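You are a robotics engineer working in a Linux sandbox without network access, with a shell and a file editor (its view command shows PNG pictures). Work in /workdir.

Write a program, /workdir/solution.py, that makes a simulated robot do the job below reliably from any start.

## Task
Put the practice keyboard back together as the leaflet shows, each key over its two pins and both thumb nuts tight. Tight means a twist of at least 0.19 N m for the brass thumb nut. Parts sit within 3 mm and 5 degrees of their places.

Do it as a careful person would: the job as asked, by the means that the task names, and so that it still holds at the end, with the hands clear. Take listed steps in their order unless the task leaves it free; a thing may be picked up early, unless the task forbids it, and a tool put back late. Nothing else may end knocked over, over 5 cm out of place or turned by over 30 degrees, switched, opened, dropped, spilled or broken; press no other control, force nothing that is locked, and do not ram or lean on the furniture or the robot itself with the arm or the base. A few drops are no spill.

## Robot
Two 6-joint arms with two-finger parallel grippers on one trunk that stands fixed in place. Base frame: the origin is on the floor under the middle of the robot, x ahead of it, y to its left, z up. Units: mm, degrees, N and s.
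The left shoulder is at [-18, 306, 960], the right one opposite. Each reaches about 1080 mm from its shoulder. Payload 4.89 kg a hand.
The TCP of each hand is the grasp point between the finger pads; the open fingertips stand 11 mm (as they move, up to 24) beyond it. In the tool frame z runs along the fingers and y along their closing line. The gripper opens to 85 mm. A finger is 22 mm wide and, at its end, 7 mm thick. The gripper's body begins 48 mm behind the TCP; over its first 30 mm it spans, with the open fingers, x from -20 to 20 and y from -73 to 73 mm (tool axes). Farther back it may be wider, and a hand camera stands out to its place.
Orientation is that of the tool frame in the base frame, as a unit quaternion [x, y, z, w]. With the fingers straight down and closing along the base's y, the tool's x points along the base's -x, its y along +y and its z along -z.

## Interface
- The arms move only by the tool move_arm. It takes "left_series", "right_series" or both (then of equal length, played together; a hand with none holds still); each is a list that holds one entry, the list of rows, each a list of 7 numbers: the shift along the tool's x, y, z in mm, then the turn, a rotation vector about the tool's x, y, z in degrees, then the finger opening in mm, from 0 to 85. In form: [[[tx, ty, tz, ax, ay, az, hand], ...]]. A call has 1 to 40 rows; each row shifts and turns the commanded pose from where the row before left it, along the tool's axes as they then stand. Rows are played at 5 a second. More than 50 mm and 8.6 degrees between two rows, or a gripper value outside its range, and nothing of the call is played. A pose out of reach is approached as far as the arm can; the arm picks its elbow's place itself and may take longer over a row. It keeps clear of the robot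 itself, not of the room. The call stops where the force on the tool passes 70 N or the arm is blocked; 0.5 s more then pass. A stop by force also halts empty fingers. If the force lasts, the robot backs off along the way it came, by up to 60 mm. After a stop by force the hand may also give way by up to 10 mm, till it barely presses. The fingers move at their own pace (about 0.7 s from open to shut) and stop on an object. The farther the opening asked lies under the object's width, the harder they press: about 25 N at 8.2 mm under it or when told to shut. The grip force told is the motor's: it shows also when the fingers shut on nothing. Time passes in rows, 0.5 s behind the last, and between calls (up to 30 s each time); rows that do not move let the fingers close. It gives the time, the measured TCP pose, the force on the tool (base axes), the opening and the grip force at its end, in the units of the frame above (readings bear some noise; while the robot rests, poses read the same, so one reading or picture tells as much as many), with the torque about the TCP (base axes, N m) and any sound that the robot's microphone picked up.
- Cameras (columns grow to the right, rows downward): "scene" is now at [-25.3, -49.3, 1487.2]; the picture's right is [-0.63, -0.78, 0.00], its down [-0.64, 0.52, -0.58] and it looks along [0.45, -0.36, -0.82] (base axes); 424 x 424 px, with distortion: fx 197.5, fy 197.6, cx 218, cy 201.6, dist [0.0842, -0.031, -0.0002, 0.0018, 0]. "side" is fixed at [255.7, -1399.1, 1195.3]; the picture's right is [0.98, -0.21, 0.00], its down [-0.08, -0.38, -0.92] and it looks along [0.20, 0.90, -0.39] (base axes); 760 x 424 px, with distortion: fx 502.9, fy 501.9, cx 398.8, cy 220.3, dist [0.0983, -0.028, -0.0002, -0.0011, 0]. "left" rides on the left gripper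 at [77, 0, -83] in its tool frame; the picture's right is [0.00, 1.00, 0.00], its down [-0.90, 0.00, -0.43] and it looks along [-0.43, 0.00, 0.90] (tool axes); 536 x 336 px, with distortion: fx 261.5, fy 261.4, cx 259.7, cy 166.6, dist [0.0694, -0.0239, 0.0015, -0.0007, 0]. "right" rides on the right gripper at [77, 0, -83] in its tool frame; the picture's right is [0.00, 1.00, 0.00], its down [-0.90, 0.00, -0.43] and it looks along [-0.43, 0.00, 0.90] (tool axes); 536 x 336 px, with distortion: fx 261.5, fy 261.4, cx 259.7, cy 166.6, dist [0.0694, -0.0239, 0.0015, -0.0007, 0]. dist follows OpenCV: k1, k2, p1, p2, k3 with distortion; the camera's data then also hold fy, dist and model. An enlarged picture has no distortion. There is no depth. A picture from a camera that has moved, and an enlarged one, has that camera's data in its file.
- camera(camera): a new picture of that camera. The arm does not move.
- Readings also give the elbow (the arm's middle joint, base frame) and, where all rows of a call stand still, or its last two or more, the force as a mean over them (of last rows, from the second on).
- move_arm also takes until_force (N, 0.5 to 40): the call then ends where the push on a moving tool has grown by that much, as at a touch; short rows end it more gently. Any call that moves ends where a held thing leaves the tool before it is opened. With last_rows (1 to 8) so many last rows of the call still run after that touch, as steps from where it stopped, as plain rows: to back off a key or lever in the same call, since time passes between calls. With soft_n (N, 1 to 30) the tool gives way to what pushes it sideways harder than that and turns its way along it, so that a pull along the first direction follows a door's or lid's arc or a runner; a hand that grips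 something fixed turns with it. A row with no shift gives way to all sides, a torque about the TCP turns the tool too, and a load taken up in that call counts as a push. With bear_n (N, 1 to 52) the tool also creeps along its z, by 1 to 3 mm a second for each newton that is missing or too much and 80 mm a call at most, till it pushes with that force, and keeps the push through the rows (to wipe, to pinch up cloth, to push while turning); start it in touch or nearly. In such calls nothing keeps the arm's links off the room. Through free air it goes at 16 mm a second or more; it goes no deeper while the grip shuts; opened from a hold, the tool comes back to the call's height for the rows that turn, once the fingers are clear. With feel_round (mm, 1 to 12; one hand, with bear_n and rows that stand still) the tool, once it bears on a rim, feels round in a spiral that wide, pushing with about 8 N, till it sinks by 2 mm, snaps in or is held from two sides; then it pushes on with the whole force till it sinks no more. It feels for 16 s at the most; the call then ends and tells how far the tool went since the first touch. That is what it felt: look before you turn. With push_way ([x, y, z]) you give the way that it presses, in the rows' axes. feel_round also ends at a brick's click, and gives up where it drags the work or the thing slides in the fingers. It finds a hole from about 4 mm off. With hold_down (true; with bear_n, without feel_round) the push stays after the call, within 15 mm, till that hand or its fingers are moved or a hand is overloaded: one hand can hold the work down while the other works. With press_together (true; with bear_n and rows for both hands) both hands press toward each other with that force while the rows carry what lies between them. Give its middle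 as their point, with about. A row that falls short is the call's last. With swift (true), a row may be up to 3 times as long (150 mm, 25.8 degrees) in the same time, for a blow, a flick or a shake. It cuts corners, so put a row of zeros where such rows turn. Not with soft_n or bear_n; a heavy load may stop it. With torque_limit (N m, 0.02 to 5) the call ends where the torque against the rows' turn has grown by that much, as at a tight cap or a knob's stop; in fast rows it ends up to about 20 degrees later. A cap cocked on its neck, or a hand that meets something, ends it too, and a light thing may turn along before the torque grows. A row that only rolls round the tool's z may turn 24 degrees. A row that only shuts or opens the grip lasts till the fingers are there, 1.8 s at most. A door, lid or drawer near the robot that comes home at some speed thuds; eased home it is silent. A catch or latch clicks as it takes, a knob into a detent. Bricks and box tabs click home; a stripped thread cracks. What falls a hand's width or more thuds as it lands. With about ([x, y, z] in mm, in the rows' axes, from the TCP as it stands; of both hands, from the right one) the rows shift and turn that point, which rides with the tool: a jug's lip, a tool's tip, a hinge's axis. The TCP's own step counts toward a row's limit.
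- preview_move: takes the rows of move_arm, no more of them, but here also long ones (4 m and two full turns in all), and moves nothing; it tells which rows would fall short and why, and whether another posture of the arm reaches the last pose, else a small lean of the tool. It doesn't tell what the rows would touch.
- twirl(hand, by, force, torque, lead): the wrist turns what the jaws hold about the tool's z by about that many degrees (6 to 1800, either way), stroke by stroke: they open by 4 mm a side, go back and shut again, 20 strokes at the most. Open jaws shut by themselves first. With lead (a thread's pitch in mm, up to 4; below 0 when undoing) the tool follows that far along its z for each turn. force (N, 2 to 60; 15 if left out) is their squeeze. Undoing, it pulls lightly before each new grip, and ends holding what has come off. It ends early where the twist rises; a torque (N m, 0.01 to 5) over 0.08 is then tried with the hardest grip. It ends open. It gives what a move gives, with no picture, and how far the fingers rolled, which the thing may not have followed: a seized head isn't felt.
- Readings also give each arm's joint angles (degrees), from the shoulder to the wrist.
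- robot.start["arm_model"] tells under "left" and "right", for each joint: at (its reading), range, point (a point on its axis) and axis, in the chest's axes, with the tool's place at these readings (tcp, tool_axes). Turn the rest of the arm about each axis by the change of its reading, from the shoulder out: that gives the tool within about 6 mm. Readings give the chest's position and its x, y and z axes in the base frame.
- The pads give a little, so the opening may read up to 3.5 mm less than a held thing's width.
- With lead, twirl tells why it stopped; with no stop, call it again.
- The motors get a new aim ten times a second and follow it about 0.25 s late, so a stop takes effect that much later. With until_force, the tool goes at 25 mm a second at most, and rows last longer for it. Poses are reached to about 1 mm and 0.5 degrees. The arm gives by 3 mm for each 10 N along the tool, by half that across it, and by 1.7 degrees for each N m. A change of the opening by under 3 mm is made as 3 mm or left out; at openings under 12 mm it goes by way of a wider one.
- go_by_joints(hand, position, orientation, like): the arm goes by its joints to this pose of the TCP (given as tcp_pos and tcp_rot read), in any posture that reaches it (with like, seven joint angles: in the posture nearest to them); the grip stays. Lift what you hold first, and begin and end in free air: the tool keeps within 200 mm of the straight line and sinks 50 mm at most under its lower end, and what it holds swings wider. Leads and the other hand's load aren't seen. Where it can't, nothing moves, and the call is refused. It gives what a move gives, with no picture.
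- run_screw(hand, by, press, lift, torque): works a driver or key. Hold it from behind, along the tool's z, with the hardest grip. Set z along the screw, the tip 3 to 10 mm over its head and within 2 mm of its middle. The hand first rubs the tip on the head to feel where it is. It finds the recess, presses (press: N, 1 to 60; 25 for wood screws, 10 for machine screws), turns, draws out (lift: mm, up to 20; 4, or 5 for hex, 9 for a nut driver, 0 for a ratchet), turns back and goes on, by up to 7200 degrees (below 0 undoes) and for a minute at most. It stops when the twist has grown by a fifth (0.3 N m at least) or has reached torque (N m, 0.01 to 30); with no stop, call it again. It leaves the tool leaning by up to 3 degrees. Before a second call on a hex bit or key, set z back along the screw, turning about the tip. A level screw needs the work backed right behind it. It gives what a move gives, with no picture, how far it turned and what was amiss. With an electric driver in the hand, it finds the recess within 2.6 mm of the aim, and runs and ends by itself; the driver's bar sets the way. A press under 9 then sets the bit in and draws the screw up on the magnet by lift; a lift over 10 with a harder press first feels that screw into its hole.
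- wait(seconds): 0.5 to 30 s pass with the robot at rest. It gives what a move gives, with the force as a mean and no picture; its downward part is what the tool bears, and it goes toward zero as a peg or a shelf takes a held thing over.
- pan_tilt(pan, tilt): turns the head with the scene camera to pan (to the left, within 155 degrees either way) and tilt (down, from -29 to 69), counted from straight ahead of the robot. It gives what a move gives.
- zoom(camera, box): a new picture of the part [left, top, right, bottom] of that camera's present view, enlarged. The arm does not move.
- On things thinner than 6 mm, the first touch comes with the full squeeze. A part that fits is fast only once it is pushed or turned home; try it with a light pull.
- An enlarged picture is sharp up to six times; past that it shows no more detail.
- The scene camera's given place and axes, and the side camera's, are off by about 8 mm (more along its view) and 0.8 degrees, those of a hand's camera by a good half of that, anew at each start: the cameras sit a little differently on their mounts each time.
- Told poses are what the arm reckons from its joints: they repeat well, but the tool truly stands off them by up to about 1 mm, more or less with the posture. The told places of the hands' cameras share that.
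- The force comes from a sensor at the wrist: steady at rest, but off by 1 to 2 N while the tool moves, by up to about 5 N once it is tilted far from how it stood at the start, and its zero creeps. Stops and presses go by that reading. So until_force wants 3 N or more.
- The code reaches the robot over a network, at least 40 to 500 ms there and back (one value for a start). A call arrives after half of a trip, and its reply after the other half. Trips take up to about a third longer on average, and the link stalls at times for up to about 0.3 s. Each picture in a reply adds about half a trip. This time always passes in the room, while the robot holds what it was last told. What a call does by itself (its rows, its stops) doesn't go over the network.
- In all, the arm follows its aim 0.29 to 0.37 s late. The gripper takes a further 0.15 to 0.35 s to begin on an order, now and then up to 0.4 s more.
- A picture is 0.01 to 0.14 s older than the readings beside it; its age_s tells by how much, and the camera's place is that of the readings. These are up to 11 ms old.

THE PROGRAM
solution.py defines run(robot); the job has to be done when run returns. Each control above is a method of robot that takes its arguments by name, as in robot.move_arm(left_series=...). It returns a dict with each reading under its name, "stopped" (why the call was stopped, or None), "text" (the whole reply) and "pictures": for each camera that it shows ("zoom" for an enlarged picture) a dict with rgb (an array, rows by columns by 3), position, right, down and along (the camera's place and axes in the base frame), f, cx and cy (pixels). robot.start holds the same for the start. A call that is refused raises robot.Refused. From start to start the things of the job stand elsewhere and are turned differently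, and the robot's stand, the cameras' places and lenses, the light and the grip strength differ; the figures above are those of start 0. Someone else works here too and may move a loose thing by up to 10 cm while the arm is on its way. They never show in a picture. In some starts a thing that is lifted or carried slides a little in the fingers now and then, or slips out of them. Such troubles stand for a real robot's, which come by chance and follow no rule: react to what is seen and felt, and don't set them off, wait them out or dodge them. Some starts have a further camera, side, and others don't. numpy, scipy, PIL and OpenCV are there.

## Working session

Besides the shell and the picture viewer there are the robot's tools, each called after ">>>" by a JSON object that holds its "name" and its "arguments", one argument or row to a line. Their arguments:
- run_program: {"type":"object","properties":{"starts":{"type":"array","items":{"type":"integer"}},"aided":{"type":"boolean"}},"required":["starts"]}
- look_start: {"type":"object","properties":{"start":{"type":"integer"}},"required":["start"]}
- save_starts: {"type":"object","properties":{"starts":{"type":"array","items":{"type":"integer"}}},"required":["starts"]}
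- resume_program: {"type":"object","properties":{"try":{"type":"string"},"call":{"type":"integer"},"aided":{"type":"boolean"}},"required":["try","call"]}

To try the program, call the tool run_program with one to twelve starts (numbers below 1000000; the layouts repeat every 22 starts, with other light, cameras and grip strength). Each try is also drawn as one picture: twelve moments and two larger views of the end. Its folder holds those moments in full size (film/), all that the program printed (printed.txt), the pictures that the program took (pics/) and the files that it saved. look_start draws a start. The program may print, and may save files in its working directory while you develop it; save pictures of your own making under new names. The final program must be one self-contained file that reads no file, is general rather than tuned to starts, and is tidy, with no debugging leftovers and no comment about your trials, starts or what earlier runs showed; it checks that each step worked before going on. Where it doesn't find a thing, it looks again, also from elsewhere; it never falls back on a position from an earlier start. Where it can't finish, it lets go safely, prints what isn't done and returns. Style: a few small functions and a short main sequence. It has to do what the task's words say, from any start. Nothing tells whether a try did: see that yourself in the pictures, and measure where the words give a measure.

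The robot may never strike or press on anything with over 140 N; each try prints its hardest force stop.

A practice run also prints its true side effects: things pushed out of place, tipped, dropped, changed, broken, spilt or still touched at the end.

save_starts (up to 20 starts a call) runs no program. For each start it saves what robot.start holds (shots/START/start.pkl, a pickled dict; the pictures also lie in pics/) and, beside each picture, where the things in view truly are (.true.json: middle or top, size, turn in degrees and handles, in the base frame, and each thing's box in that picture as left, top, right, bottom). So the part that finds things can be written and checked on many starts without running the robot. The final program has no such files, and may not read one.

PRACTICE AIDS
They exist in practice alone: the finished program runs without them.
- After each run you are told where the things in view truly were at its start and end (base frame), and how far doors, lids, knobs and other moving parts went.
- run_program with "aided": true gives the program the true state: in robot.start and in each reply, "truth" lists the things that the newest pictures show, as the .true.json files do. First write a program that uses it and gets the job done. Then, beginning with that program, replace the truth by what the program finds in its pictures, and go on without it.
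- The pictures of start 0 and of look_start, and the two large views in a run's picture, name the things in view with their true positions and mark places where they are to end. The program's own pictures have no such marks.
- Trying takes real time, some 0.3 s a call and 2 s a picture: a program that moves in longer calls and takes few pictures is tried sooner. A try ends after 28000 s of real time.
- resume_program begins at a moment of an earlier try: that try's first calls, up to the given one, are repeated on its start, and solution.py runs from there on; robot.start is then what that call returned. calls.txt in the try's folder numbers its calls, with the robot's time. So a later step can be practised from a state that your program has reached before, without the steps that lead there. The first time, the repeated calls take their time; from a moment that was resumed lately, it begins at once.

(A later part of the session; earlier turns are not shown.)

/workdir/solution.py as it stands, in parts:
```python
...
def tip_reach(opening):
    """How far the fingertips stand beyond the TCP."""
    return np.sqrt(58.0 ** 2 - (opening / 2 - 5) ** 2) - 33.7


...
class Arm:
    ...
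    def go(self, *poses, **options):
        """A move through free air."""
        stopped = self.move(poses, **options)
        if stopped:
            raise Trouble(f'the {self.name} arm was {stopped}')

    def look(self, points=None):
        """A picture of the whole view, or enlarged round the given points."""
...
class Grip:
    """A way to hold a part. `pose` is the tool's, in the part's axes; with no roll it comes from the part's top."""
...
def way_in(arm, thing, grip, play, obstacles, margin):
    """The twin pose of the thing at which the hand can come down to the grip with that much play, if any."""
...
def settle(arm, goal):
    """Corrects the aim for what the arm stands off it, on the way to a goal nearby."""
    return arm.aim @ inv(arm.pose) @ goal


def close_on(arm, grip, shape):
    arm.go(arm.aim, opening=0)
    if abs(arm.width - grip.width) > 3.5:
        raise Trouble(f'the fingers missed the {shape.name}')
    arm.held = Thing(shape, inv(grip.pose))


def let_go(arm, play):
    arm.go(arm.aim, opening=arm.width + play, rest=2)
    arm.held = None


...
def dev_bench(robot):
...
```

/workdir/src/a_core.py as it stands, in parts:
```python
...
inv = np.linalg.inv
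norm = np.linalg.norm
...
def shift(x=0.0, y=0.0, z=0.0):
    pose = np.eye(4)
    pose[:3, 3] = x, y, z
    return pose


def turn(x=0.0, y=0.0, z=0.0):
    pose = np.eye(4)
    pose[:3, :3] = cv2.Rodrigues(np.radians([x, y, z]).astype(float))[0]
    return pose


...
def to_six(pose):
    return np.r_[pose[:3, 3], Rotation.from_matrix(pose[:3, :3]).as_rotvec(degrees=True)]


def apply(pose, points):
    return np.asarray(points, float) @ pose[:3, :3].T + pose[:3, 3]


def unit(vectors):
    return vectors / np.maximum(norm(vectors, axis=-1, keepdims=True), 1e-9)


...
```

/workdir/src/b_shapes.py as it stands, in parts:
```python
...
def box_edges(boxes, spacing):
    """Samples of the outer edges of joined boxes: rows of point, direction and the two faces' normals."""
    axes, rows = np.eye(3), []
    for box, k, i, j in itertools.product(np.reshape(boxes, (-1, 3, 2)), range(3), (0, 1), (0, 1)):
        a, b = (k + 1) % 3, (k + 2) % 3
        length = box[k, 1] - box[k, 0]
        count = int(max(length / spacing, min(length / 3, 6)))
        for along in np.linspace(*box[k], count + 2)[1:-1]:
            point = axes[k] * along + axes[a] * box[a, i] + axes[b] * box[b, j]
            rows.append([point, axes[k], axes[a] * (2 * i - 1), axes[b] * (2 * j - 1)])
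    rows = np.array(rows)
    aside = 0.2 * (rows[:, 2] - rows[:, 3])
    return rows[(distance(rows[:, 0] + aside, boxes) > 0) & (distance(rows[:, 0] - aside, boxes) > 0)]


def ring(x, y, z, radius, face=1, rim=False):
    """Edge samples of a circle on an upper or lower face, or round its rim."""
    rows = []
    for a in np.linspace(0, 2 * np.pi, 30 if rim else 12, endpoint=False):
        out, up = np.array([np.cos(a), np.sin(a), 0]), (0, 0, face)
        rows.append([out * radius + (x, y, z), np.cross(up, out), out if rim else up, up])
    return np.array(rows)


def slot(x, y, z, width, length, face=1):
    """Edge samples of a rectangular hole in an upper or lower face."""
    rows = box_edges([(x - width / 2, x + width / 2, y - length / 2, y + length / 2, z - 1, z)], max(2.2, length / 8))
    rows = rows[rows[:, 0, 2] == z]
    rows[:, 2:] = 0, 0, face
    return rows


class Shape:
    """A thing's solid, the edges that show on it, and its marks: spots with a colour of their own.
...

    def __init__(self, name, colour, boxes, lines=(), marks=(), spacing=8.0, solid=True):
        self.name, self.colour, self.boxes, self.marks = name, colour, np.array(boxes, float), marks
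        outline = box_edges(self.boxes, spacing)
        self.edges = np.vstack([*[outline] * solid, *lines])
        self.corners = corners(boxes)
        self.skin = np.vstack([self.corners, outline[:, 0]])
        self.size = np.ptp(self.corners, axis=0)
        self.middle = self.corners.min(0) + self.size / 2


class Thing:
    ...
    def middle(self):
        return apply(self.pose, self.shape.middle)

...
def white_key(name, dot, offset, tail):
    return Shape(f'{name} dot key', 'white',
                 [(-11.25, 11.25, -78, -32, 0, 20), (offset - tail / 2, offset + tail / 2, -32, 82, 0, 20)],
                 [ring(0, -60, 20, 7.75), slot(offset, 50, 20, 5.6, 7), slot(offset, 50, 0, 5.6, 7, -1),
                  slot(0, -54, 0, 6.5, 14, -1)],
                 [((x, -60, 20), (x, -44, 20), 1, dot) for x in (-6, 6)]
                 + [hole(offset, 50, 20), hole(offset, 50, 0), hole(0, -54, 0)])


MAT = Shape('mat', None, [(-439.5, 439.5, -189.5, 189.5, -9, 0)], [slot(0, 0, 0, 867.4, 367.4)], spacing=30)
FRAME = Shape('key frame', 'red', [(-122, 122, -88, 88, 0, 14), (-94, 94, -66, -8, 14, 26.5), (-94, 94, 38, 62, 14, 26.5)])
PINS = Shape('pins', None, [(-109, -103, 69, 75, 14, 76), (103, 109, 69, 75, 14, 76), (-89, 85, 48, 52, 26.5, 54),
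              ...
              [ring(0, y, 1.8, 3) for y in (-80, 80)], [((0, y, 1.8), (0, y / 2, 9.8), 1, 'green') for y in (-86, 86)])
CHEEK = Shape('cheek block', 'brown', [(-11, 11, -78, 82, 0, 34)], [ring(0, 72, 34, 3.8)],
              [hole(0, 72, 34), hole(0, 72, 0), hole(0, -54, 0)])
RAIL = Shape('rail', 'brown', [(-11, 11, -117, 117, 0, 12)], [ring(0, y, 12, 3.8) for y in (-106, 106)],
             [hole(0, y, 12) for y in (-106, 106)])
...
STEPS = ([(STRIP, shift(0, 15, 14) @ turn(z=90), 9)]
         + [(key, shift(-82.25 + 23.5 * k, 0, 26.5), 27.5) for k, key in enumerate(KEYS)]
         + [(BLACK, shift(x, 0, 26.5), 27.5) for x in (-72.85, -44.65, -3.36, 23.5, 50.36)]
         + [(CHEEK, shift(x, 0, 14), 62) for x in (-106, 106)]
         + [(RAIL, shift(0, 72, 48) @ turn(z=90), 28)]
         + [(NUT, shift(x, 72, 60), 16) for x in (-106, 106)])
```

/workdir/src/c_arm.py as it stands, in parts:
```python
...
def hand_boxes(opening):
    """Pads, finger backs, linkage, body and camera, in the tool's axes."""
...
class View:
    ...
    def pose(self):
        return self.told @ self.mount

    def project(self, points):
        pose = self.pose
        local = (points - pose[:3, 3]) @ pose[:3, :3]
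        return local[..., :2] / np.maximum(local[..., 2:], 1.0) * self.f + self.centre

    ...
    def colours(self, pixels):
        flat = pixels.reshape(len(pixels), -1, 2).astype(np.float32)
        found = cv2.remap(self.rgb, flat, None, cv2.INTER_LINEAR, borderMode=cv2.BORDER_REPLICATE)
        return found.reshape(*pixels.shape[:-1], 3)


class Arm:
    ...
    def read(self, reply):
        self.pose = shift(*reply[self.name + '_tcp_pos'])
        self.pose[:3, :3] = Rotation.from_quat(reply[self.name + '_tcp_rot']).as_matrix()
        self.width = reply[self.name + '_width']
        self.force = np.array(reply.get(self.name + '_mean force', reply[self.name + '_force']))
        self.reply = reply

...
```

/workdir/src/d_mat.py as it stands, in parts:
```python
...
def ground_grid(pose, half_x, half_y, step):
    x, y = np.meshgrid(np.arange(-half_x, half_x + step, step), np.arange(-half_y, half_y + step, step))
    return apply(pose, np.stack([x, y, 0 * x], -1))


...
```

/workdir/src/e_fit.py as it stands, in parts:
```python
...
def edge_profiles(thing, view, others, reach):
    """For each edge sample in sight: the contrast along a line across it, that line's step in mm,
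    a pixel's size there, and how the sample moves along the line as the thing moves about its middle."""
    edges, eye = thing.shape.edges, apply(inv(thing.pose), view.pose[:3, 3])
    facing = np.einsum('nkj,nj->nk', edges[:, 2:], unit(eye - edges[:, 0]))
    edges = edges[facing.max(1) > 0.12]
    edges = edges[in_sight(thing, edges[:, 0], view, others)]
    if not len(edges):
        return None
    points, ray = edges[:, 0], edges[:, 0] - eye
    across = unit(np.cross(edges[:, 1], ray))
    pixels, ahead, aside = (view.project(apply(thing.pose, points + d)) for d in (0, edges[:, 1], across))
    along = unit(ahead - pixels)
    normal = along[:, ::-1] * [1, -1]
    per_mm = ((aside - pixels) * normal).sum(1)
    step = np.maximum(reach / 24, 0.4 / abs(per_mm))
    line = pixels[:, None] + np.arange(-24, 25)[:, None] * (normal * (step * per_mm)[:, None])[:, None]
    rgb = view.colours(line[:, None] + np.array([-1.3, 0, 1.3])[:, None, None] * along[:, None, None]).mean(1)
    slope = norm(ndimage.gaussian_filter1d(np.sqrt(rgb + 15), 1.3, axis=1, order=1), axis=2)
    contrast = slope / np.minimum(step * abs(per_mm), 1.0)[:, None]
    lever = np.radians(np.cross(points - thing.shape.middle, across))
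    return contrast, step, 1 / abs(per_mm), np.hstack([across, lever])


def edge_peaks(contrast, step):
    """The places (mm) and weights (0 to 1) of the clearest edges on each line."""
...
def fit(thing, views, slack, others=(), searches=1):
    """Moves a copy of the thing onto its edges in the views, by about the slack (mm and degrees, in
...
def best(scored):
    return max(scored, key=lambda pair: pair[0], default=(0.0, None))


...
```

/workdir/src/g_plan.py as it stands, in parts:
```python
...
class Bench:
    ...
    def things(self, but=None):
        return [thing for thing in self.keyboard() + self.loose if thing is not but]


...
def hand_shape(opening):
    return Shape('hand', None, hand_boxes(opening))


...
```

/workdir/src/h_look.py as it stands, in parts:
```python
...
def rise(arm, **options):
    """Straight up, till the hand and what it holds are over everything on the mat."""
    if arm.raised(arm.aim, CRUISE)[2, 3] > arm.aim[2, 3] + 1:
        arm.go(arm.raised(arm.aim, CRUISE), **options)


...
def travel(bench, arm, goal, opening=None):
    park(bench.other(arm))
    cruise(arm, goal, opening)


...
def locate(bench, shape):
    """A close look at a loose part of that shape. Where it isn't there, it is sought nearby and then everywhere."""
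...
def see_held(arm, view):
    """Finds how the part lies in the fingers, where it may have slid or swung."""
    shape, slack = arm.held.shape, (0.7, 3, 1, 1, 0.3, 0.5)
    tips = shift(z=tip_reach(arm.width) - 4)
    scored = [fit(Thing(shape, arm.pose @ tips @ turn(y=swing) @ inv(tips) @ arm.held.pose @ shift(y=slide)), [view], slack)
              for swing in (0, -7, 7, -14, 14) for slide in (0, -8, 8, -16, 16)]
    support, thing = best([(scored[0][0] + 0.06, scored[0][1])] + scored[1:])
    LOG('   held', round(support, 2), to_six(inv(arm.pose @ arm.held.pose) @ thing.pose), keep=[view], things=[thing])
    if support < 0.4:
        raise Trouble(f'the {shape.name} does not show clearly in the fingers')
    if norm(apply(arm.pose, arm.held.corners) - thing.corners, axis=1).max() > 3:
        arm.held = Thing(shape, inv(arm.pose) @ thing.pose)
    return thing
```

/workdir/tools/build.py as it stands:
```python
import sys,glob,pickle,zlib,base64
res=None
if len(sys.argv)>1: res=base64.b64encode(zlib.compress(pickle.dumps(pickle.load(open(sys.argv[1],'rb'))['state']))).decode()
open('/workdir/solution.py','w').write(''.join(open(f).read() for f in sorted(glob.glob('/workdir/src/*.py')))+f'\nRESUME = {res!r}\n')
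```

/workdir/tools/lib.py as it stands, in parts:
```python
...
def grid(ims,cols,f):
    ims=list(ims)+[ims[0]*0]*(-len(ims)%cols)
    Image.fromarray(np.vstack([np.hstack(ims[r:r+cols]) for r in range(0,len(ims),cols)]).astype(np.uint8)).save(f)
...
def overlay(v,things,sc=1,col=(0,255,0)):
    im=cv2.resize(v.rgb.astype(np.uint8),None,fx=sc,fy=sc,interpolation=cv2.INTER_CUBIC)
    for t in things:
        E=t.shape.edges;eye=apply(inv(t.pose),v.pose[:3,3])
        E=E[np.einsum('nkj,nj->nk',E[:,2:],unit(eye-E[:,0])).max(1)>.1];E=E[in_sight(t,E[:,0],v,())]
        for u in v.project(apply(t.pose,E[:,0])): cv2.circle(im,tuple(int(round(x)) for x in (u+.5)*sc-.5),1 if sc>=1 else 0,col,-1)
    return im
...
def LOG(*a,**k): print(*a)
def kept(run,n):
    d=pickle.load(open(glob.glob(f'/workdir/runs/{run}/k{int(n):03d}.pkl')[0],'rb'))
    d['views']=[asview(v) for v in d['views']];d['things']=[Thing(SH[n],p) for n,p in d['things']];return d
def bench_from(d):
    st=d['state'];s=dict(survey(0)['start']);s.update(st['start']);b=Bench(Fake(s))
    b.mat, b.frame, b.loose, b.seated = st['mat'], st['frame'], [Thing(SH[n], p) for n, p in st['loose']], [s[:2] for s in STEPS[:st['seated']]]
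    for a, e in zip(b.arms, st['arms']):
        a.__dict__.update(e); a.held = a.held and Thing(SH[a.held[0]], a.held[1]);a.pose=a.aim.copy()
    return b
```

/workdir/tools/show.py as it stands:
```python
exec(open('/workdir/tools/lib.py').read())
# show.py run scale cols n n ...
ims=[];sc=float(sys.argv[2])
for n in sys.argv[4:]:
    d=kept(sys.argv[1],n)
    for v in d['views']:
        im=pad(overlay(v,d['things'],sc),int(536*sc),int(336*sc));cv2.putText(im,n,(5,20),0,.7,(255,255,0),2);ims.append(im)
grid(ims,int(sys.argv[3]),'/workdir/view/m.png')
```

View /workdir/runs/012_start0/film.png

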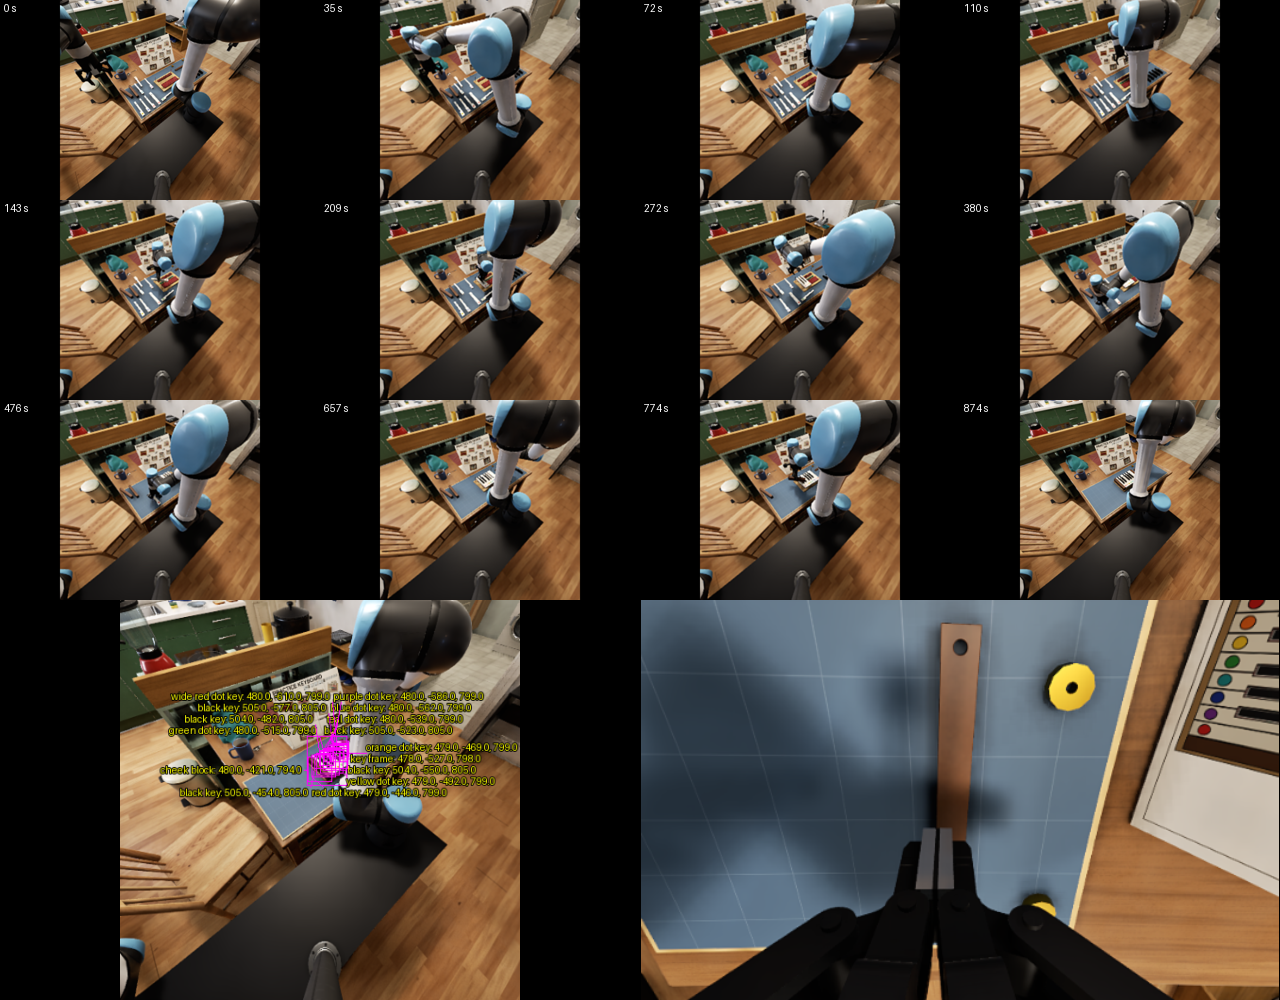

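```bash
cd /workdir; c() { cut -c1-150 | sed 's/  */ /g'; }; sed -n 3,26p runs/012_start0/log.txt | grep -v frame | c; echo; awk '/STEP 14/,/STEP 15/' runs/012_start0/log.txt | grep -v frame| c; echo; awk '/STEP 9/,/STEP 10/' runs/012_start0/log.txt | c; awk '/STEP 16/,/Trace/' runs/012_start0/log.txt | c; python tools/show.py 012_start0 1 3 4 5 6 61 103 106
```

```text
[8|127|124] pregrasp {'y': 10, 'depth': 9, 'flip': 180, 'pitch': 0, 'roll': 0} 14 0.83 [ 0.2 0.04 1.01 -0.06 0.01 -0.02] #3
[10|131|127] down [ 0.55 0.01 -0.38 0. -0.22 0.02]
[11|132|129] closed 13.1 [-0.59 -0.34 0.12]
[15|146|149] held 0.82 [ 0.16 -1.39 -0.71 0.59 0.01 0.13] #4
[15|146|149] miss [ 0.94 2.07 34.68]
[17|148|152] held 0.81 [ 0.3 3.2 -0.82 5.59 0.01 -0.11] #5
[17|148|152] miss [1.29 5.08 8.48]
[19|150|156] held 0.87 [-0.12 -0.06 -0.29 0. -0.01 -0.01] #6
[19|150|156] miss [0.52 0.47 0.46]
[20|155|164] ! move_arm stopped in row 16 (right hand): the force on the tool changed by as much as was asked; the commanded []
[20|155|164] lowered [ 4.23 -0.21 27.11 0. 0.11 0. ] of 31.5 [0.7 0. 0.6]
[22|157|168] held 0.87 [-0.13 -0.08 -0.36 0.25 -0.01 -0. ] #7
[22|157|168] miss [1.95 0.39 1.39]
[24|159|171] held 0.88 [-0.03 -0.12 -0.12 0.22 -0. 0.02] #8
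[24|159|171] miss [0.68 0.42 0.58]
[26|161|174] held 0.87 [ 0.07 0.12 -0.24 0.22 -0. 0.01] #9
[26|161|174] miss [0.52 0.43 0.75]
[27|165|181] ! move_arm stopped in row 16 (right hand): the force on the tool changed by as much as was asked; the commanded []

[346|743|869] === STEP 14 cheek block #100
[350|750|876] close 1.01 [-0.22 0.57 0.04 -0.03 0.2 0.11] z 17.70628772171392 #101
[353|758|883] pregrasp {'y': 10, 'depth': 7, 'flip': 180, 'pitch': 0, 'roll': 0} 14 0.81 [ 0.19 -0.44 -0.22 0.16 -0. -0.05] #102
[355|762|886] down [-0. -0.09 -0.76 0.18 -0.08 -0. ]
[356|763|888] closed 22.0 [-0.4 -0.2 0.73]
[360|776|907] held 0.81 [-0.22 0.84 -0.43 0.64 -0.02 0.11] #103
[360|776|907] miss [2.91 2.32 9.97]
[362|778|910] held 0.82 [ 0.03 -0.25 -0.84 0.42 -0. -0.01] #104
[362|778|910] miss [0.54 1.37 0.32]
[364|780|913] held 0.84 [-0.1 -0.33 -0.84 0.34 -0.01 -0.04] #105
[364|780|913] miss [0.52 0.5 0.59]
[365|782|917] ! move_arm stopped in row 4 (right hand): the force on the tool changed by as much as was asked; the commanded []
[365|782|917] lowered [-0.57 -0.1 4.7 0. 0. 0. ] of 59.5 [-1.1 0.2 0.3]
[367|784|921] held 0.81 [ 0.1 0.48 -0.5 0.73 -0. -0.1 ] #106
[367|784|921] miss [3.71 0.37 4.19]
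[369|786|924] held 0.84 [-0.19 -0.28 -0.85 0.4 -0.01 -0.04] #107
[369|786|924] miss [0.55 0.77 0.63]
[371|788|926] held 0.84 [-0.2 -0.47 -0.99 0.3 -0.01 -0.05] #108
[371|788|926] miss [0.69 0.39 1.12]
[373|790|929] held 0.82 [ 0.1 -0.07 -0.72 0.59 -0. -0.06] #109
[373|790|929] miss [0.52 1.11 0.97]
[375|792|932] held 0.82 [-0.15 0.28 -0.46 0.6 -0.01 -0.07] #110
[375|792|932] miss [0.64 0.21 0.71]
[376|800|942] lowered [ 0.12 -0.34 60.01 -0. -0. -0. ] of 59.5 [ 0. -0.2 0.5]
[382|812|956] seated 0.85 [-0.49 -0. 2.03 -0.07 -0.34 -0.15] #111
[383|813|957] === STEP 15 cheek block #112

[205|499|568] === STEP 9 black key #57
[209|505|575] close 0.64 [ 0.24 0.53 -0.25 0.41 -0.09 0.34] z 15.766275905214798 #58
[212|512|581] pregrasp {'y': 30, 'depth': 9, 'flip': 180, 'pitch': 0, 'roll': 0} 14 0.62 [ 0.13 -0.88 -0.95 0.19 0.01 0.05] #59
[214|516|584] down [ 0.32 0.46 -0.15 0.13 -0.13 0.14]
[215|517|586] closed 10.8 [0.03 0.03 0.33]
[218|522|594] held 0.72 [ 0.57 -0.24 0.42 0.31 -0. 0.16] #60
[218|522|594] frame 0.76 [ 0.26 0.29 0.25 0. -0.01 0.08]
[218|522|594] miss [ 0.59 0.56 33.07]
[220|525|598] held 0.68 [ 0.47 -0.4 0.25 0.1 0.08 0.4 ] #61
[220|525|598] frame 0.82 [ 0.14 -0.72 0.04 0. 0. -0.09]
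[220|525|598] miss [0.61 1.14 0.16]
[222|527|601] held 0.68 [0.61 0.18 0.61 0.42 0.07 0.13] #62
[222|527|601] frame 0.75 [ 0.08 0.16 0.13 0. -0. -0.13]
[222|527|601] miss [0.63 0.13 0.45]
[224|529|605] held 0.68 [0.51 0.13 0.47 0.57 0.14 0.22] #63
[224|529|605] frame 0.76 [-0.01 0.01 0.16 0. 0. 0.02]
[224|529|605] miss [0.61 0.29 0.27]
[226|531|608] held 0.72 [ 0.38 -0.19 0.57 0.36 0.03 0.22] #64
[226|531|608] frame 0.78 [0.21 1.19 0.59 0.01 0.02 0.12]
[226|531|608] miss [0.44 1.58 0.93]
[228|533|611] held 0.71 [ 0.49 -0.11 0.61 0.34 0.02 0.08] #65
[228|533|611] frame 0.81 [0.2 0.42 0.45 0.01 0.01 0.01]
[228|533|611] miss [0.82 0.32 0.48]
[229|538|620] lowered [-0.38 -0.05 32.21 0. -0. 0. ] of 31.5 [-0.2 -0.2 0.2]
[235|550|633] frame 0.84 [-0.82 -1.46 -1.42 -0.06 -0.12 -0.1 ]
[235|550|633] seated 0.67 [-0.31 0.42 0.57 -0.56 -0.12 -0.38] #66
[236|551|634] === STEP 10 black key #67
[406|856|1025] === STEP 16 rail #118
[410|862|1030] close 1.07 [-0.16 0.03 0.8 -0.1 1.19 -0.03] z 6.2535085244485344 #119
[413|867|1035] pregrasp {'y': 40, 'depth': 9, 'flip': 180, 'pitch': 0, 'roll': 0} 14 0.83 [-0.09 -0.43 -0.09 -0.08 -0. 0.02] #120
[415|871|1038] down [-0.69 -0.35 0.74 -0.03 -0.3 0.14]
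[416|872|1039] closed 22.0 [-0.27 0.47 0.68]
[417|874|1042] ! move_arm stopped in row 5 (right hand): the held thing left the tool; the commanded pose is now the measured []
[417|874|1042] Traceback (most recent call last):
```

View /workdir/view/m.png

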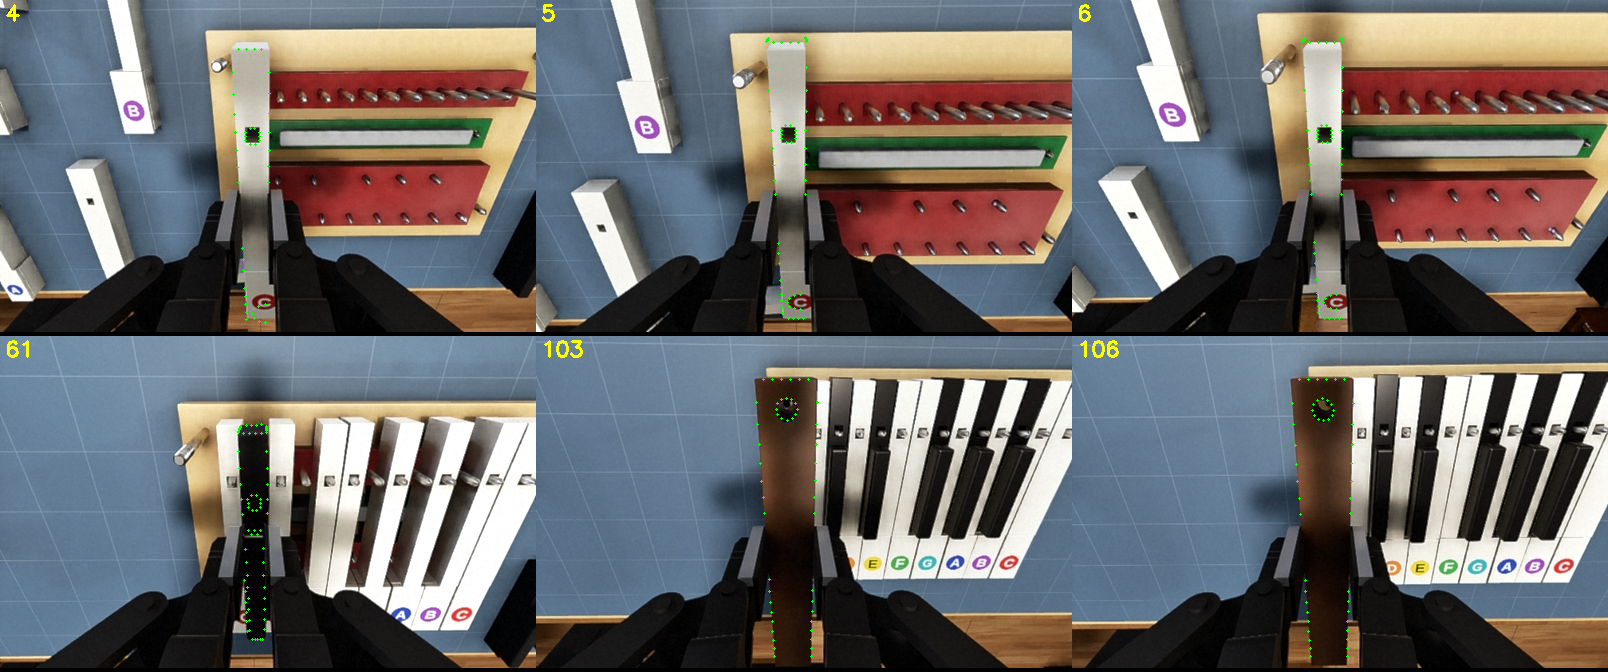

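```bash
cd /workdir; cat > tools/crop.py <<'E'
exec(open('/workdir/tools/lib.py').read())
# crop.py run cols gamma n:x:y[:view] ...
ims=[]
for a in sys.argv[4:]:
    n,x,y,*k=map(int,a.split(':'));d=kept(sys.argv[1],n);v=d['views'][k[0] if k else 0];v.rgb=255*(v.rgb/255)**float(sys.argv[3])
    im=overlay(v,d['things'],4);ims.append(cv2.getRectSubPix(im,(300,300),(x*4,y*4)))
grid(ims,int(sys.argv[2]),'/workdir/view/m.png')
E
python tools/crop.py 012_start0 5 0.7 4:250:60 4:250:135 4:255:295 15:250:60 15:255:295 6:250:60 6:250:135 6:255:295 105:250:70 110:250:70; grep held runs/012_start0/log.txt | sed -n 7,26p | sed 's/  */ /g'
```

```text
[47|203|222] held 0.88 [-0.08 1.33 -0.28 2.24 -0. -0.12] #14
[49|205|226] held 0.91 [ 0.33 -0.02 0.56 0.26 0.01 -0.02] #15
[71|256|284] held 0.88 [-0.37 0.85 -0.23 0.61 -0.01 -0.12] #20
[73|258|288] held 0.92 [-0.19 1.01 -0.08 0.54 -0.01 -0.07] #21
[94|303|339] held 0.85 [ 0.11 0.25 0.42 0.22 0.01 -0.2 ] #26
[96|306|343] held 0.89 [ 0.04 0.54 0.41 0.16 0.01 -0.16] #27
[117|344|387] held 0.89 [-0.27 0.17 -0.84 -0.16 -0.01 -0.19] #32
[119|347|391] held 0.9 [-0.03 0.07 -0.93 -0.14 -0. -0.15] #33
[141|395|446] held 0.86 [-0.08 0.33 0.71 0.21 -0. -0.11] #38
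[143|397|451] held 0.89 [-0. 0.06 0.55 0.24 -0. -0.13] #39
[145|399|454] held 0.89 [-0.08 0.37 0.65 0.24 -0. -0.11] #40
[166|437|494] held 0.9 [ 0.31 0.07 -0.46 0.24 0. 0.04] #45
[168|440|498] held 0.89 [-0.14 -0.03 0.12 0.03 -0.01 -0.1 ] #46
[170|442|502] held 0.89 [-0.14 0.05 0.13 0.02 -0.01 -0.01] #47
[172|444|505] held 0.89 [ 0.05 -0.13 0.07 0.02 -0. -0.01] #48
[174|446|508] held 0.89 [ 0.04 -0.12 0.05 0.02 -0. -0.01] #49
[195|482|550] held 0.91 [ 0. 0.4 -0.49 -0.18 -0.01 0.1 ] #54
[197|485|553] held 0.88 [-0.14 0.22 0.27 -0.12 -0.01 0.03] #55
[218|522|594] held 0.72 [ 0.57 -0.24 0.42 0.31 -0. 0.16] #60
[220|525|598] held 0.68 [ 0.47 -0.4 0.25 0.1 0.08 0.4 ] #61
```

View /workdir/view/m.png

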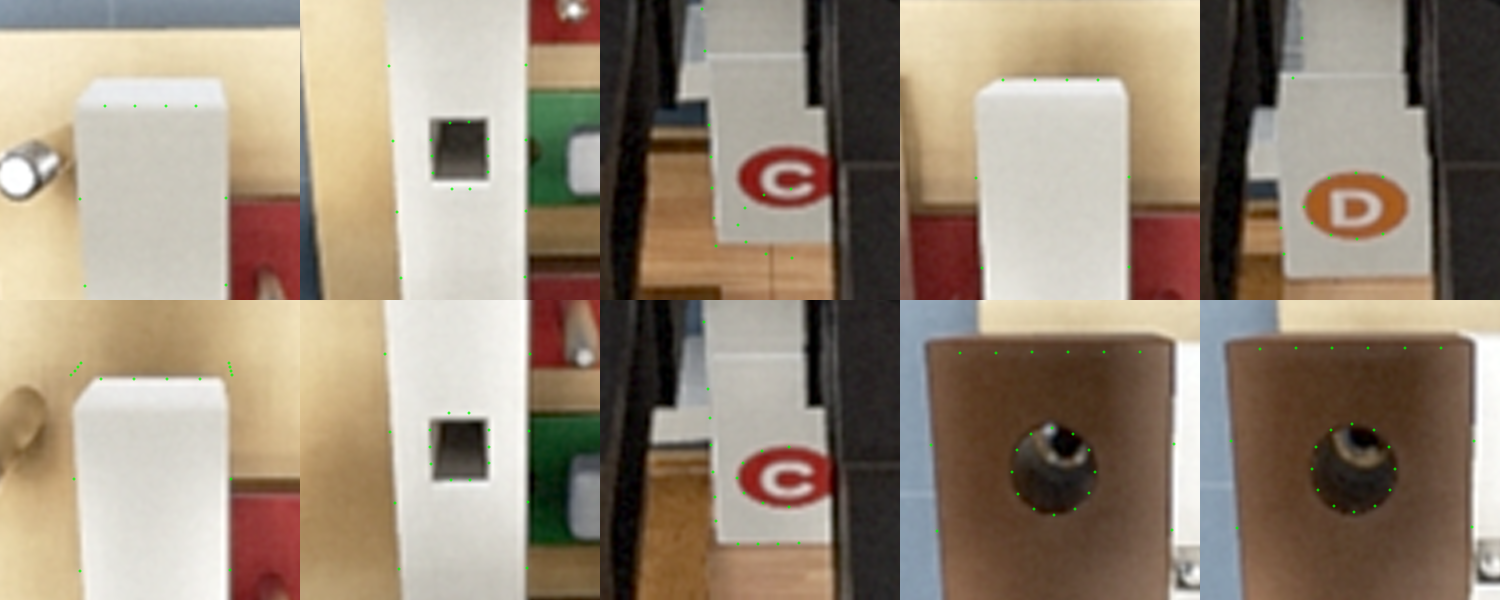

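```bash
cd /workdir; python - <<'E'
s=open('src/b_shapes.py').read()
s=s.replace("count = int(max(length / spacing, min(length / 3, 6)))","count = int(max(length / spacing, min(length / (1.7, 3, 5)[k], 8)))").replace("spacing=8.0","spacing=12.0").replace("max(2.2, length / 8))","max(1.8, length / 6))").replace("30 if rim else 12","30 if rim else 14")
open('src/b_shapes.py','w').write(s)
s=open('src/e_fit.py').read()
s=s.replace("facing.max(1) > 0.12","facing.max(1) > 0.04")
open('src/e_fit.py','w').write(s)
s=open('src/g_plan.py').read()
s=s.replace("hand_boxes(opening))","hand_boxes(opening), spacing=8)")
open('src/g_plan.py','w').write(s)
E
cat > tools/t15.py <<'E'
exec(open('tools/lib.py').read())
def prof(v,t,x,z,ys):
    P=apply(t.pose,np.c_[0*ys+x,ys,0*ys+z]);c=v.colours(v.project(P)[None])[0]
    g=norm(ndimage.gaussian_filter1d(np.sqrt(c+15),4,axis=0,order=1),axis=1)*10
    return [round(float(ys[j]),1) for j in range(1,len(g)-1) if g[j]>g[j-1] and g[j]>=g[j+1] and g[j]>1.2]
ys=np.arange(-125,125,.1)
for n,z,x in((101,34,0),(113,34,0),(111,34,0),(119,12,0),(12,20,0),(52,20,0),(58,20,0),(67,20,0)):
    d=kept('012_start0',n);s,t=fit(d['things'][0],d['views'],(1,1,1,1,1,1))
    for v in d['views']: print(t.shape.name,round(s,2),[y for y in prof(v,t,x,z,ys) if abs(y-t.shape.middle[1])<t.shape.size[1]/2+3], 'z',t.pose[2,3].round(1))
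E
python tools/t15.py
```

```text
cheek block 0.77 [-78.3, -77.4, 67.6, 74.7, 81.9] z 759.3
cheek block 0.77 [-78.0, 68.1, 75.3, 82.4] z 759.3
cheek block 0.79 [-78.6, -77.7, 67.4, 74.4, 81.8] z 759.1
cheek block 0.79 [-77.9, 68.4, 75.2, 82.3] z 759.1
cheek block 0.69 [-80.0, -77.8, 67.4, 75.2, 81.8] z 777.1
cheek block 0.69 [-78.3, -77.4, 67.6, 72.4, 76.0, 82.2] z 777.1
rail 0.8 [-117.0, -109.7, -102.7, 102.0, 109.3, 116.5] z 758.8
rail 0.8 [-116.9, -109.3, -102.1, 102.4, 106.5, 110.1, 117.7] z 758.8
orange dot key 0.86 [-78.3, -67.9, -64.8, -62.7, -58.0, -56.2, -52.6, 46.9, 53.1, 82.1] z 759.1
orange dot key 0.86 [-77.9, -67.6, -64.4, -62.4, -58.1, -55.9, -52.5, 46.9, 53.1, 82.0] z 759.1
wide red dot key 0.86 [-80.0, -78.3, -67.7, -64.4, -62.4, -57.5, -55.6, -52.5, 46.9, 49.5, 52.9, 81.8] z 758.6
wide red dot key 0.86 [-80.9, -78.0, -67.4, -64.1, -62.2, -57.2, -55.3, -52.2, -31.1, 47.1, 53.3, 82.4] z 758.6
black key 0.65 [-30.8, -29.4, 41.7, 46.3, 53.3, 81.5] z 758.9
black key 0.65 [-30.4, -28.0, 42.1, 43.3, 46.8, 53.8, 81.6, 82.6] z 758.9Traceback (most recent call last):
  File "/workdir/tools/t15.py", line 8, in <module>
    d=kept('012_start0',n);s,t=fit(d['things'][0],d['views'],(1,1,1,1,1,1))
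                                   ~~~~~~~~~~~^^^
IndexError: list index out of range
```

```bash
cd /workdir; cat > tools/t16.py <<'E'
exec(open('tools/lib.py').read())
ims=[]
for n,x in((7,-106),(7,106),(10,-106),(111,-106),(56,106),(117,106)):
    d=kept('012_start0' if n>7 else '010_start0',n);F=d['state']['frame']
    for v in d['views']:
        G=ground_grid(F@shift(x,72,76),10,10,.08);im=v.colours(v.project(G))[::-1].astype(np.uint8).copy()
        cv2.circle(im,(125,125),25,(0,255,0),1);ims.append(im)
grid(ims,6,'view/m.png')
E
python tools/t16.py
```

```text
(no output)
```

View /workdir/view/m.png

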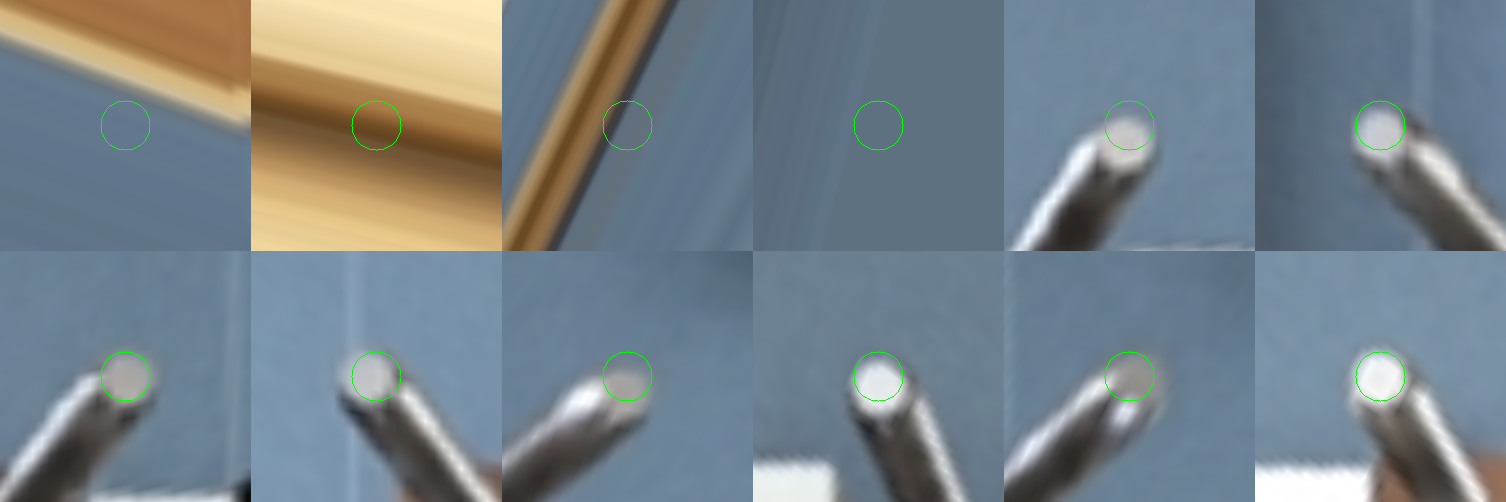

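```bash
cd /workdir; cat > tools/t17.py <<'E'
exec(open('tools/lib.py').read())
import collections
R=collections.defaultdict(list)
for n in (4,5,14,15,20,21,26,27,32,33,38,39,45,54,55,61,63,64,70,79,85,94,103,105,115,116):
    d=kept('012_start0',n);b=bench_from(d);v=d['views'][0];others=b.things()[1:]+d['things']
    s,F=fit(Thing(FRAME,b.frame),[v],(3,3,.7,.15,.15,1),others)
    alt=[fit(Thing(FRAME,F.pose@shift(0,y,0)),[v],(3,3,.7,.15,.15,1),others,0) for y in(-1.2,1.2)]
    print(n,round(s,2),to_six(inv(shift(478.5,-527.1,762)@turn(z=-90.2))@F.pose),[(round(a,2),round((inv(F.pose)@t.pose)[1,3],2)) for a,t in alt])
    E=FRAME.edges;key=[tuple(np.where(e[1]==1,999,e[0])) for e in E]
    for k in set(key):
        sh=Shape('x',None,FRAME.boxes);sh.edges=E[[j for j in range(len(E)) if key[j]==k]]
        T=Thing(sh,F.pose);p=edge_profiles(T,v,others,2.5)
        if p and len(p[1])>=3:
            pl,w=edge_peaks(p[0].mean(0)[None],p[1].mean()[None]);sg=np.sign(p[3][:,:3].mean(0)@(sh.edges[0,2]+sh.edges[0,3]*1.01))
            eye=apply(inv(F.pose),v.pose[:3,3]);f=(sh.edges[0,2:]@unit(eye-sh.edges[0,0])).min()>0
            R[k+(int(f),)].append(pl[0,0]*sg)
for k in sorted(R):
    if len(R[k])>3: print([float(x) for x in k],len(R[k]),np.percentile(R[k],[15,50,85]))
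E
python tools/t17.py | sed 's/np.float64//g; s/  */ /g'
```

```text
4 0.88 [ 0.32 0. 0.52 0.06 -0.08 0.01] [((0.88), (-0.01)), ((0.88), (-0.01))]
5 0.86 [ 0.34 -0. 0.58 0. -0.11 0. ] [((0.86), (-0.01)), ((0.86), (-0.01))]
14 0.87 [ 0.2 -0.59 0.5 -0.02 0.01 0.23] [((0.88), (0.0)), ((0.87), (0.0))]
15 0.89 [ 0.21 -0.69 0.73 -0.04 -0.08 0.25] [((0.89), (0.0)), ((0.89), (0.0))]
20 0.88 [ 0.04 -0.61 0.21 -0.04 -0.03 0.23] [((0.88), (-0.0)), ((0.88), (-0.0))]
21 0.87 [ 0.16 -0.54 0.36 -0.06 -0.12 0.27] [((0.88), (-0.01)), ((0.88), (-0.0))]
26 0.87 [ 0.31 -0.74 0.39 -0.01 -0.04 0.25] [((0.87), (0.01)), ((0.87), (0.01))]
27 0.89 [ 0.03 -0.55 0.53 -0.03 -0.13 0.25] [((0.89), (-0.0)), ((0.89), (0.0))]
32 0.91 [-0.23 -0.44 0.3 -0.03 -0.05 0.32] [((0.91), (-0.0)), ((0.91), (0.0))]
33 0.91 [-0.05 -0.3 0.22 -0.04 -0.08 0.31] [((0.91), (-0.01)), ((0.91), (-0.0))]
38 0.87 [ 0.32 -0.38 0.16 0.02 -0.03 0.28] [((0.86), (0.01)), ((0.85), (0.02))]
39 0.84 [ 0.15 -0.66 0.32 0.02 -0.08 0.26] [((0.84), (-0.0)), ((0.84), (0.0))]
45 0.86 [ 0.04 -0.41 0.27 0.04 -0.03 0.3 ] [((0.86), (0.0)), ((0.86), (0.0))]
54 0.83 [ 0.18 -0.37 0.45 0.02 0.02 0.28] [((0.73), (-0.64)), ((0.83), (0.01))]
55 0.83 [-0.07 -0.23 0.56 0.01 0.03 0.26] [((0.79), (-0.19)), ((0.83), (-0.0))]
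61 0.85 [ 0.36 -0.74 0.77 0.01 -0.02 0.31] [((0.7), (-1.52)), ((0.85), (0.01))]
63 0.71 [ 0.46 -0.69 1.04 -0. -0.02 0.34] [((0.64), (-1.21)), ((0.71), (0.02))]
64 0.8 [ 0.45 -0.77 1.08 0.01 -0.02 0.31] [((0.79), (0.01)), ((0.81), (0.01))]
70 0.7 [ 0.04 -0.83 0.44 -0.08 -0.12 0.33] [((0.7), (-0.15)), ((0.71), (0.02))]
79 0.67 [ 0.03 -0.52 0.51 -0.11 -0.11 0.29] [((0.68), (-0.18)), ((0.65), (0.05))]
85 0.66 [ 0.13 -0.25 0.46 -0.13 -0.06 0.38] [((0.68), (-0.11)), ((0.67), (0.19))]
94 0.65 [ 0.01 -0.84 0.21 -0.07 -0.11 0.3 ] [((0.61), (-0.21)), ((0.64), (0.1))]
103 0.77 [ 0.41 -0.49 -0.66 0.03 -0.03 0.32] [((0.73), (-0.13)), ((0.77), (0.0))]
105 0.76 [ 0.64 -0.57 -0.66 0.03 -0.03 0.3 ] [((0.56), (-0.65)), ((0.76), (0.0))]
115 0.77 [ 0.6 -0.53 -0.73 0.02 -0.11 0.3 ] [((0.6), (-0.79)), ((0.77), (0.0))]
116 0.76 [ 0.6 -0.57 -0.73 0.02 -0.11 0.28] [((0.62), (-0.93)), ((0.75), (0.0))]
[-122.0, 999.0, 14.0, 0.0] 16 [-0.02 -0.01 0.04]
[94.0, 999.0, 26.5, 0.0] 13 [-0.06 -0.03 -0.01]
[122.0, 999.0, 14.0, 0.0] 19 [0.02 0.06 0.11]
[999.0, -88.0, 14.0, 0.0] 10 [-0.01 0. 0.08]
[999.0, -66.0, 26.5, 0.0] 4 [-0.09 -0.05 3.38]
[999.0, -8.0, 26.5, 1.0] 10 [4.49 4.89 5.46]
[999.0, 38.0, 26.5, 0.0] 10 [-0.1 -0.05 -0.04]
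[999.0, 62.0, 26.5, 1.0] 10 [1.18 1.32 1.43]
[999.0, 88.0, 0.0, 0.0] 7 [-0.52 -0.26 0.06]
[999.0, 88.0, 14.0, 0.0] 12 [-0.02 0. 0.04]
[999.0, 88.0, 14.0, 1.0] 7 [0.65 0.91 1.35]
```

```bash
cd /workdir; python - <<'E'
s=open('src/e_fit.py').read()
s=s.replace("facing.max(1) > 0.04]","(facing.max(1) > 0) & (abs(facing.min(1) - 0.06) > 0.06)]")
open('src/e_fit.py','w').write(s)
s=open('src/b_shapes.py').read()
s=s.replace("(-94, 94, 38, 62, 14, 26.5)])","(-94, 94, 38, 62, 14, 26.5)],\n              [slot(0, -37, 14, 188, 58), slot(0, 50, 14, 188, 24), ring(-106, 72, 76, 2), ring(106, 72, 76, 2)], spacing=8)")
s=s.replace("[ring(0, 72, 34, 3.8)]","[ring(0, 71.5, 34, 3.7)]").replace("ring(0, y, 12, 3.8)","ring(0, y, 12, 3.7)").replace("5.6, 7)","5.5, 6.4)").replace("5.6, 7, -1","5.5, 6.4, -1").replace("5.8, 8","5.6, 6.8").replace("shift(x, 0, 14), 62","shift(x, 0.3, 15), 61")
open('src/b_shapes.py','w').write(s)
s=open('src/h_look.py').read()
a=s.index("    shape, slack = arm.held.shape");b=s.index("    LOG('   held'")
s=s[:a]+'''    shape, tips = arm.held.shape, shift(z=tip_reach(arm.width) - 4)
    scored = []
    for swing, slide in itertools.product((0, -4, 4, -9, 9, -15, 15), (0, -8, 8, -16, 16)):
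        guess = Thing(shape, arm.pose @ tips @ turn(y=swing) @ inv(tips) @ arm.held.pose @ shift(y=slide))
        support, thing = fit(guess, [view], (0.7, 3, 1.5, 2, 0.3, 0.5))
        scored.append((support - 0.002 * (abs(swing) + abs(slide)), thing))
    support, thing = best(scored)
'''+s[b:]
open('src/h_look.py','w').write(s)
E
cat > tools/t18.py <<'E'
exec(open('tools/lib.py').read())
first={}
for n in sys.argv[2:]:
    d=kept(sys.argv[1],n);b=bench_from(d);v=d['views'][0];a=[a for a in b.arms if a.held][0];a.pose=v.tool;a.width=v.fingers[0][2]*2
    a.held=first.setdefault(len(b.seated),a.held);print(n,end='');t0=time.time();see_held(a,v)
print(time.time()-t0)
E
python tools/t18.py 012_start0 4 5 6 7 9 14 15 20 21 45 49 60 61 65 103 105 110; python tools/t18.py 010_start0 11 12 13 14 15 16
cat > /tmp/exp.py <<'E'
def run(robot):
    bench = dev_bench(robot); shape, seat, entry = STEPS[16]
    thing = locate(bench, shape); arm = bench.arms[0]
    for y in (40, 30, 0):
        grip = Grip(RAIL, y, 9, 180); pose = way_in(arm, thing, grip, 14, [], 1)
        travel(bench, arm, pose @ grip.pose, 36); arm.go(shift(z=20) @ pose @ grip.pose, rest=2)
        arm.go(settle(arm, pose @ grip.pose), step=5); close_on(arm, grip, RAIL); low = arm.aim
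        try:
            for z in (5, 15, 15, 40, 90, 90):
                arm.go(shift(z=z) @ low, step=10, rest=2); LOG('y', y, 'z', z, arm.reply['right_gripper_force'], arm.reply['right_moment'], arm.force); arm.held = Thing(RAIL, inv(grip.pose)); see_held(arm, arm.look())
            arm.go(shift(z=1) @ low, step=10); let_go(arm, 14)
        except Trouble as e: LOG(e); arm.held = None
        rise(arm); thing = locate(bench, shape)
E
python tools/build.py runs/012_start0/k118.pkl; cat /tmp/exp.py >> solution.py; tail -15 runs/012_start0/calls.txt | cut -c1-100 | head -6
```

```text
4   held 0.81 [-0.07  0.43 -3.9   4.24  0.01 -0.08]
5   held 0.83 [ 0.14  0.67 -3.95  4.25  0.01 -0.08]
6   held 0.83 [ 0.01  0.81 -3.95  4.44 -0.   -0.12]
7   held 0.81 [ 0.    0.64 -3.71  5.17  0.03 -0.11]
9   held 0.83 [ 0.19  0.78 -3.77  4.97  0.03 -0.09]
14   held 0.83 [-0.16  0.16 -1.65  1.67  0.03 -0.06]
15   held 0.86 [ 0.18 -0.03 -1.36  1.69  0.02 -0.08]
20   held 0.82 [-0.4   0.32 -0.93  0.18  0.01 -0.05]
21   held 0.86 [-0.24  0.46 -0.8   0.13  0.   -0.02]
45   held 0.85 [ 0.31  0.12 -0.58  0.33  0.01  0.02]
49   held 0.86 [ 0.04 -0.1   0.01  0.07 -0.    0.01]
60   held 0.67 [-0.37  0.33  1.08  2.1  -0.05 -0.61]
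61   held 0.67 [0.6  0.44 1.09 2.28 0.04 0.05]
65   held 0.68 [0.45 0.33 1.11 2.14 0.03 0.05]
103   held 0.85 [-0.19  0.57 -0.47  0.51 -0.04  0.13]
105   held 0.85 [-0.06  0.42 -0.67  0.57 -0.03 -0.02]
110   held 0.85 [-0.12  0.55 -0.36  0.6  -0.02 -0.05]
0.1565999984741211
11   held 0.81 [ 0.45 -0.56 -0.28 -0.85  0.01  0.04]
12   held 0.83 [ 0.03  0.37  0.61  1.16 -0.    0.02]
13   held 0.82 [ 0.06  2.42 -1.14  5.25 -0.01 -0.04]
14   held 0.79 [ 0.18  3.27  0.7   6.17 -0.    0.03]
15   held 0.82 [ 0.16 -0.89 -0.19 -0.6   0.    0.04]
16   held 0.82 [ 0.1  -1.02 -0.12 -0.5   0.    0.04]
0.13008999824523926
461 852.0 s zoom
462 854.8 s move_arm
463 855.0 s zoom
464 856.3 s move_arm
465 858.6 s move_arm
466 858.8 s zoom
```

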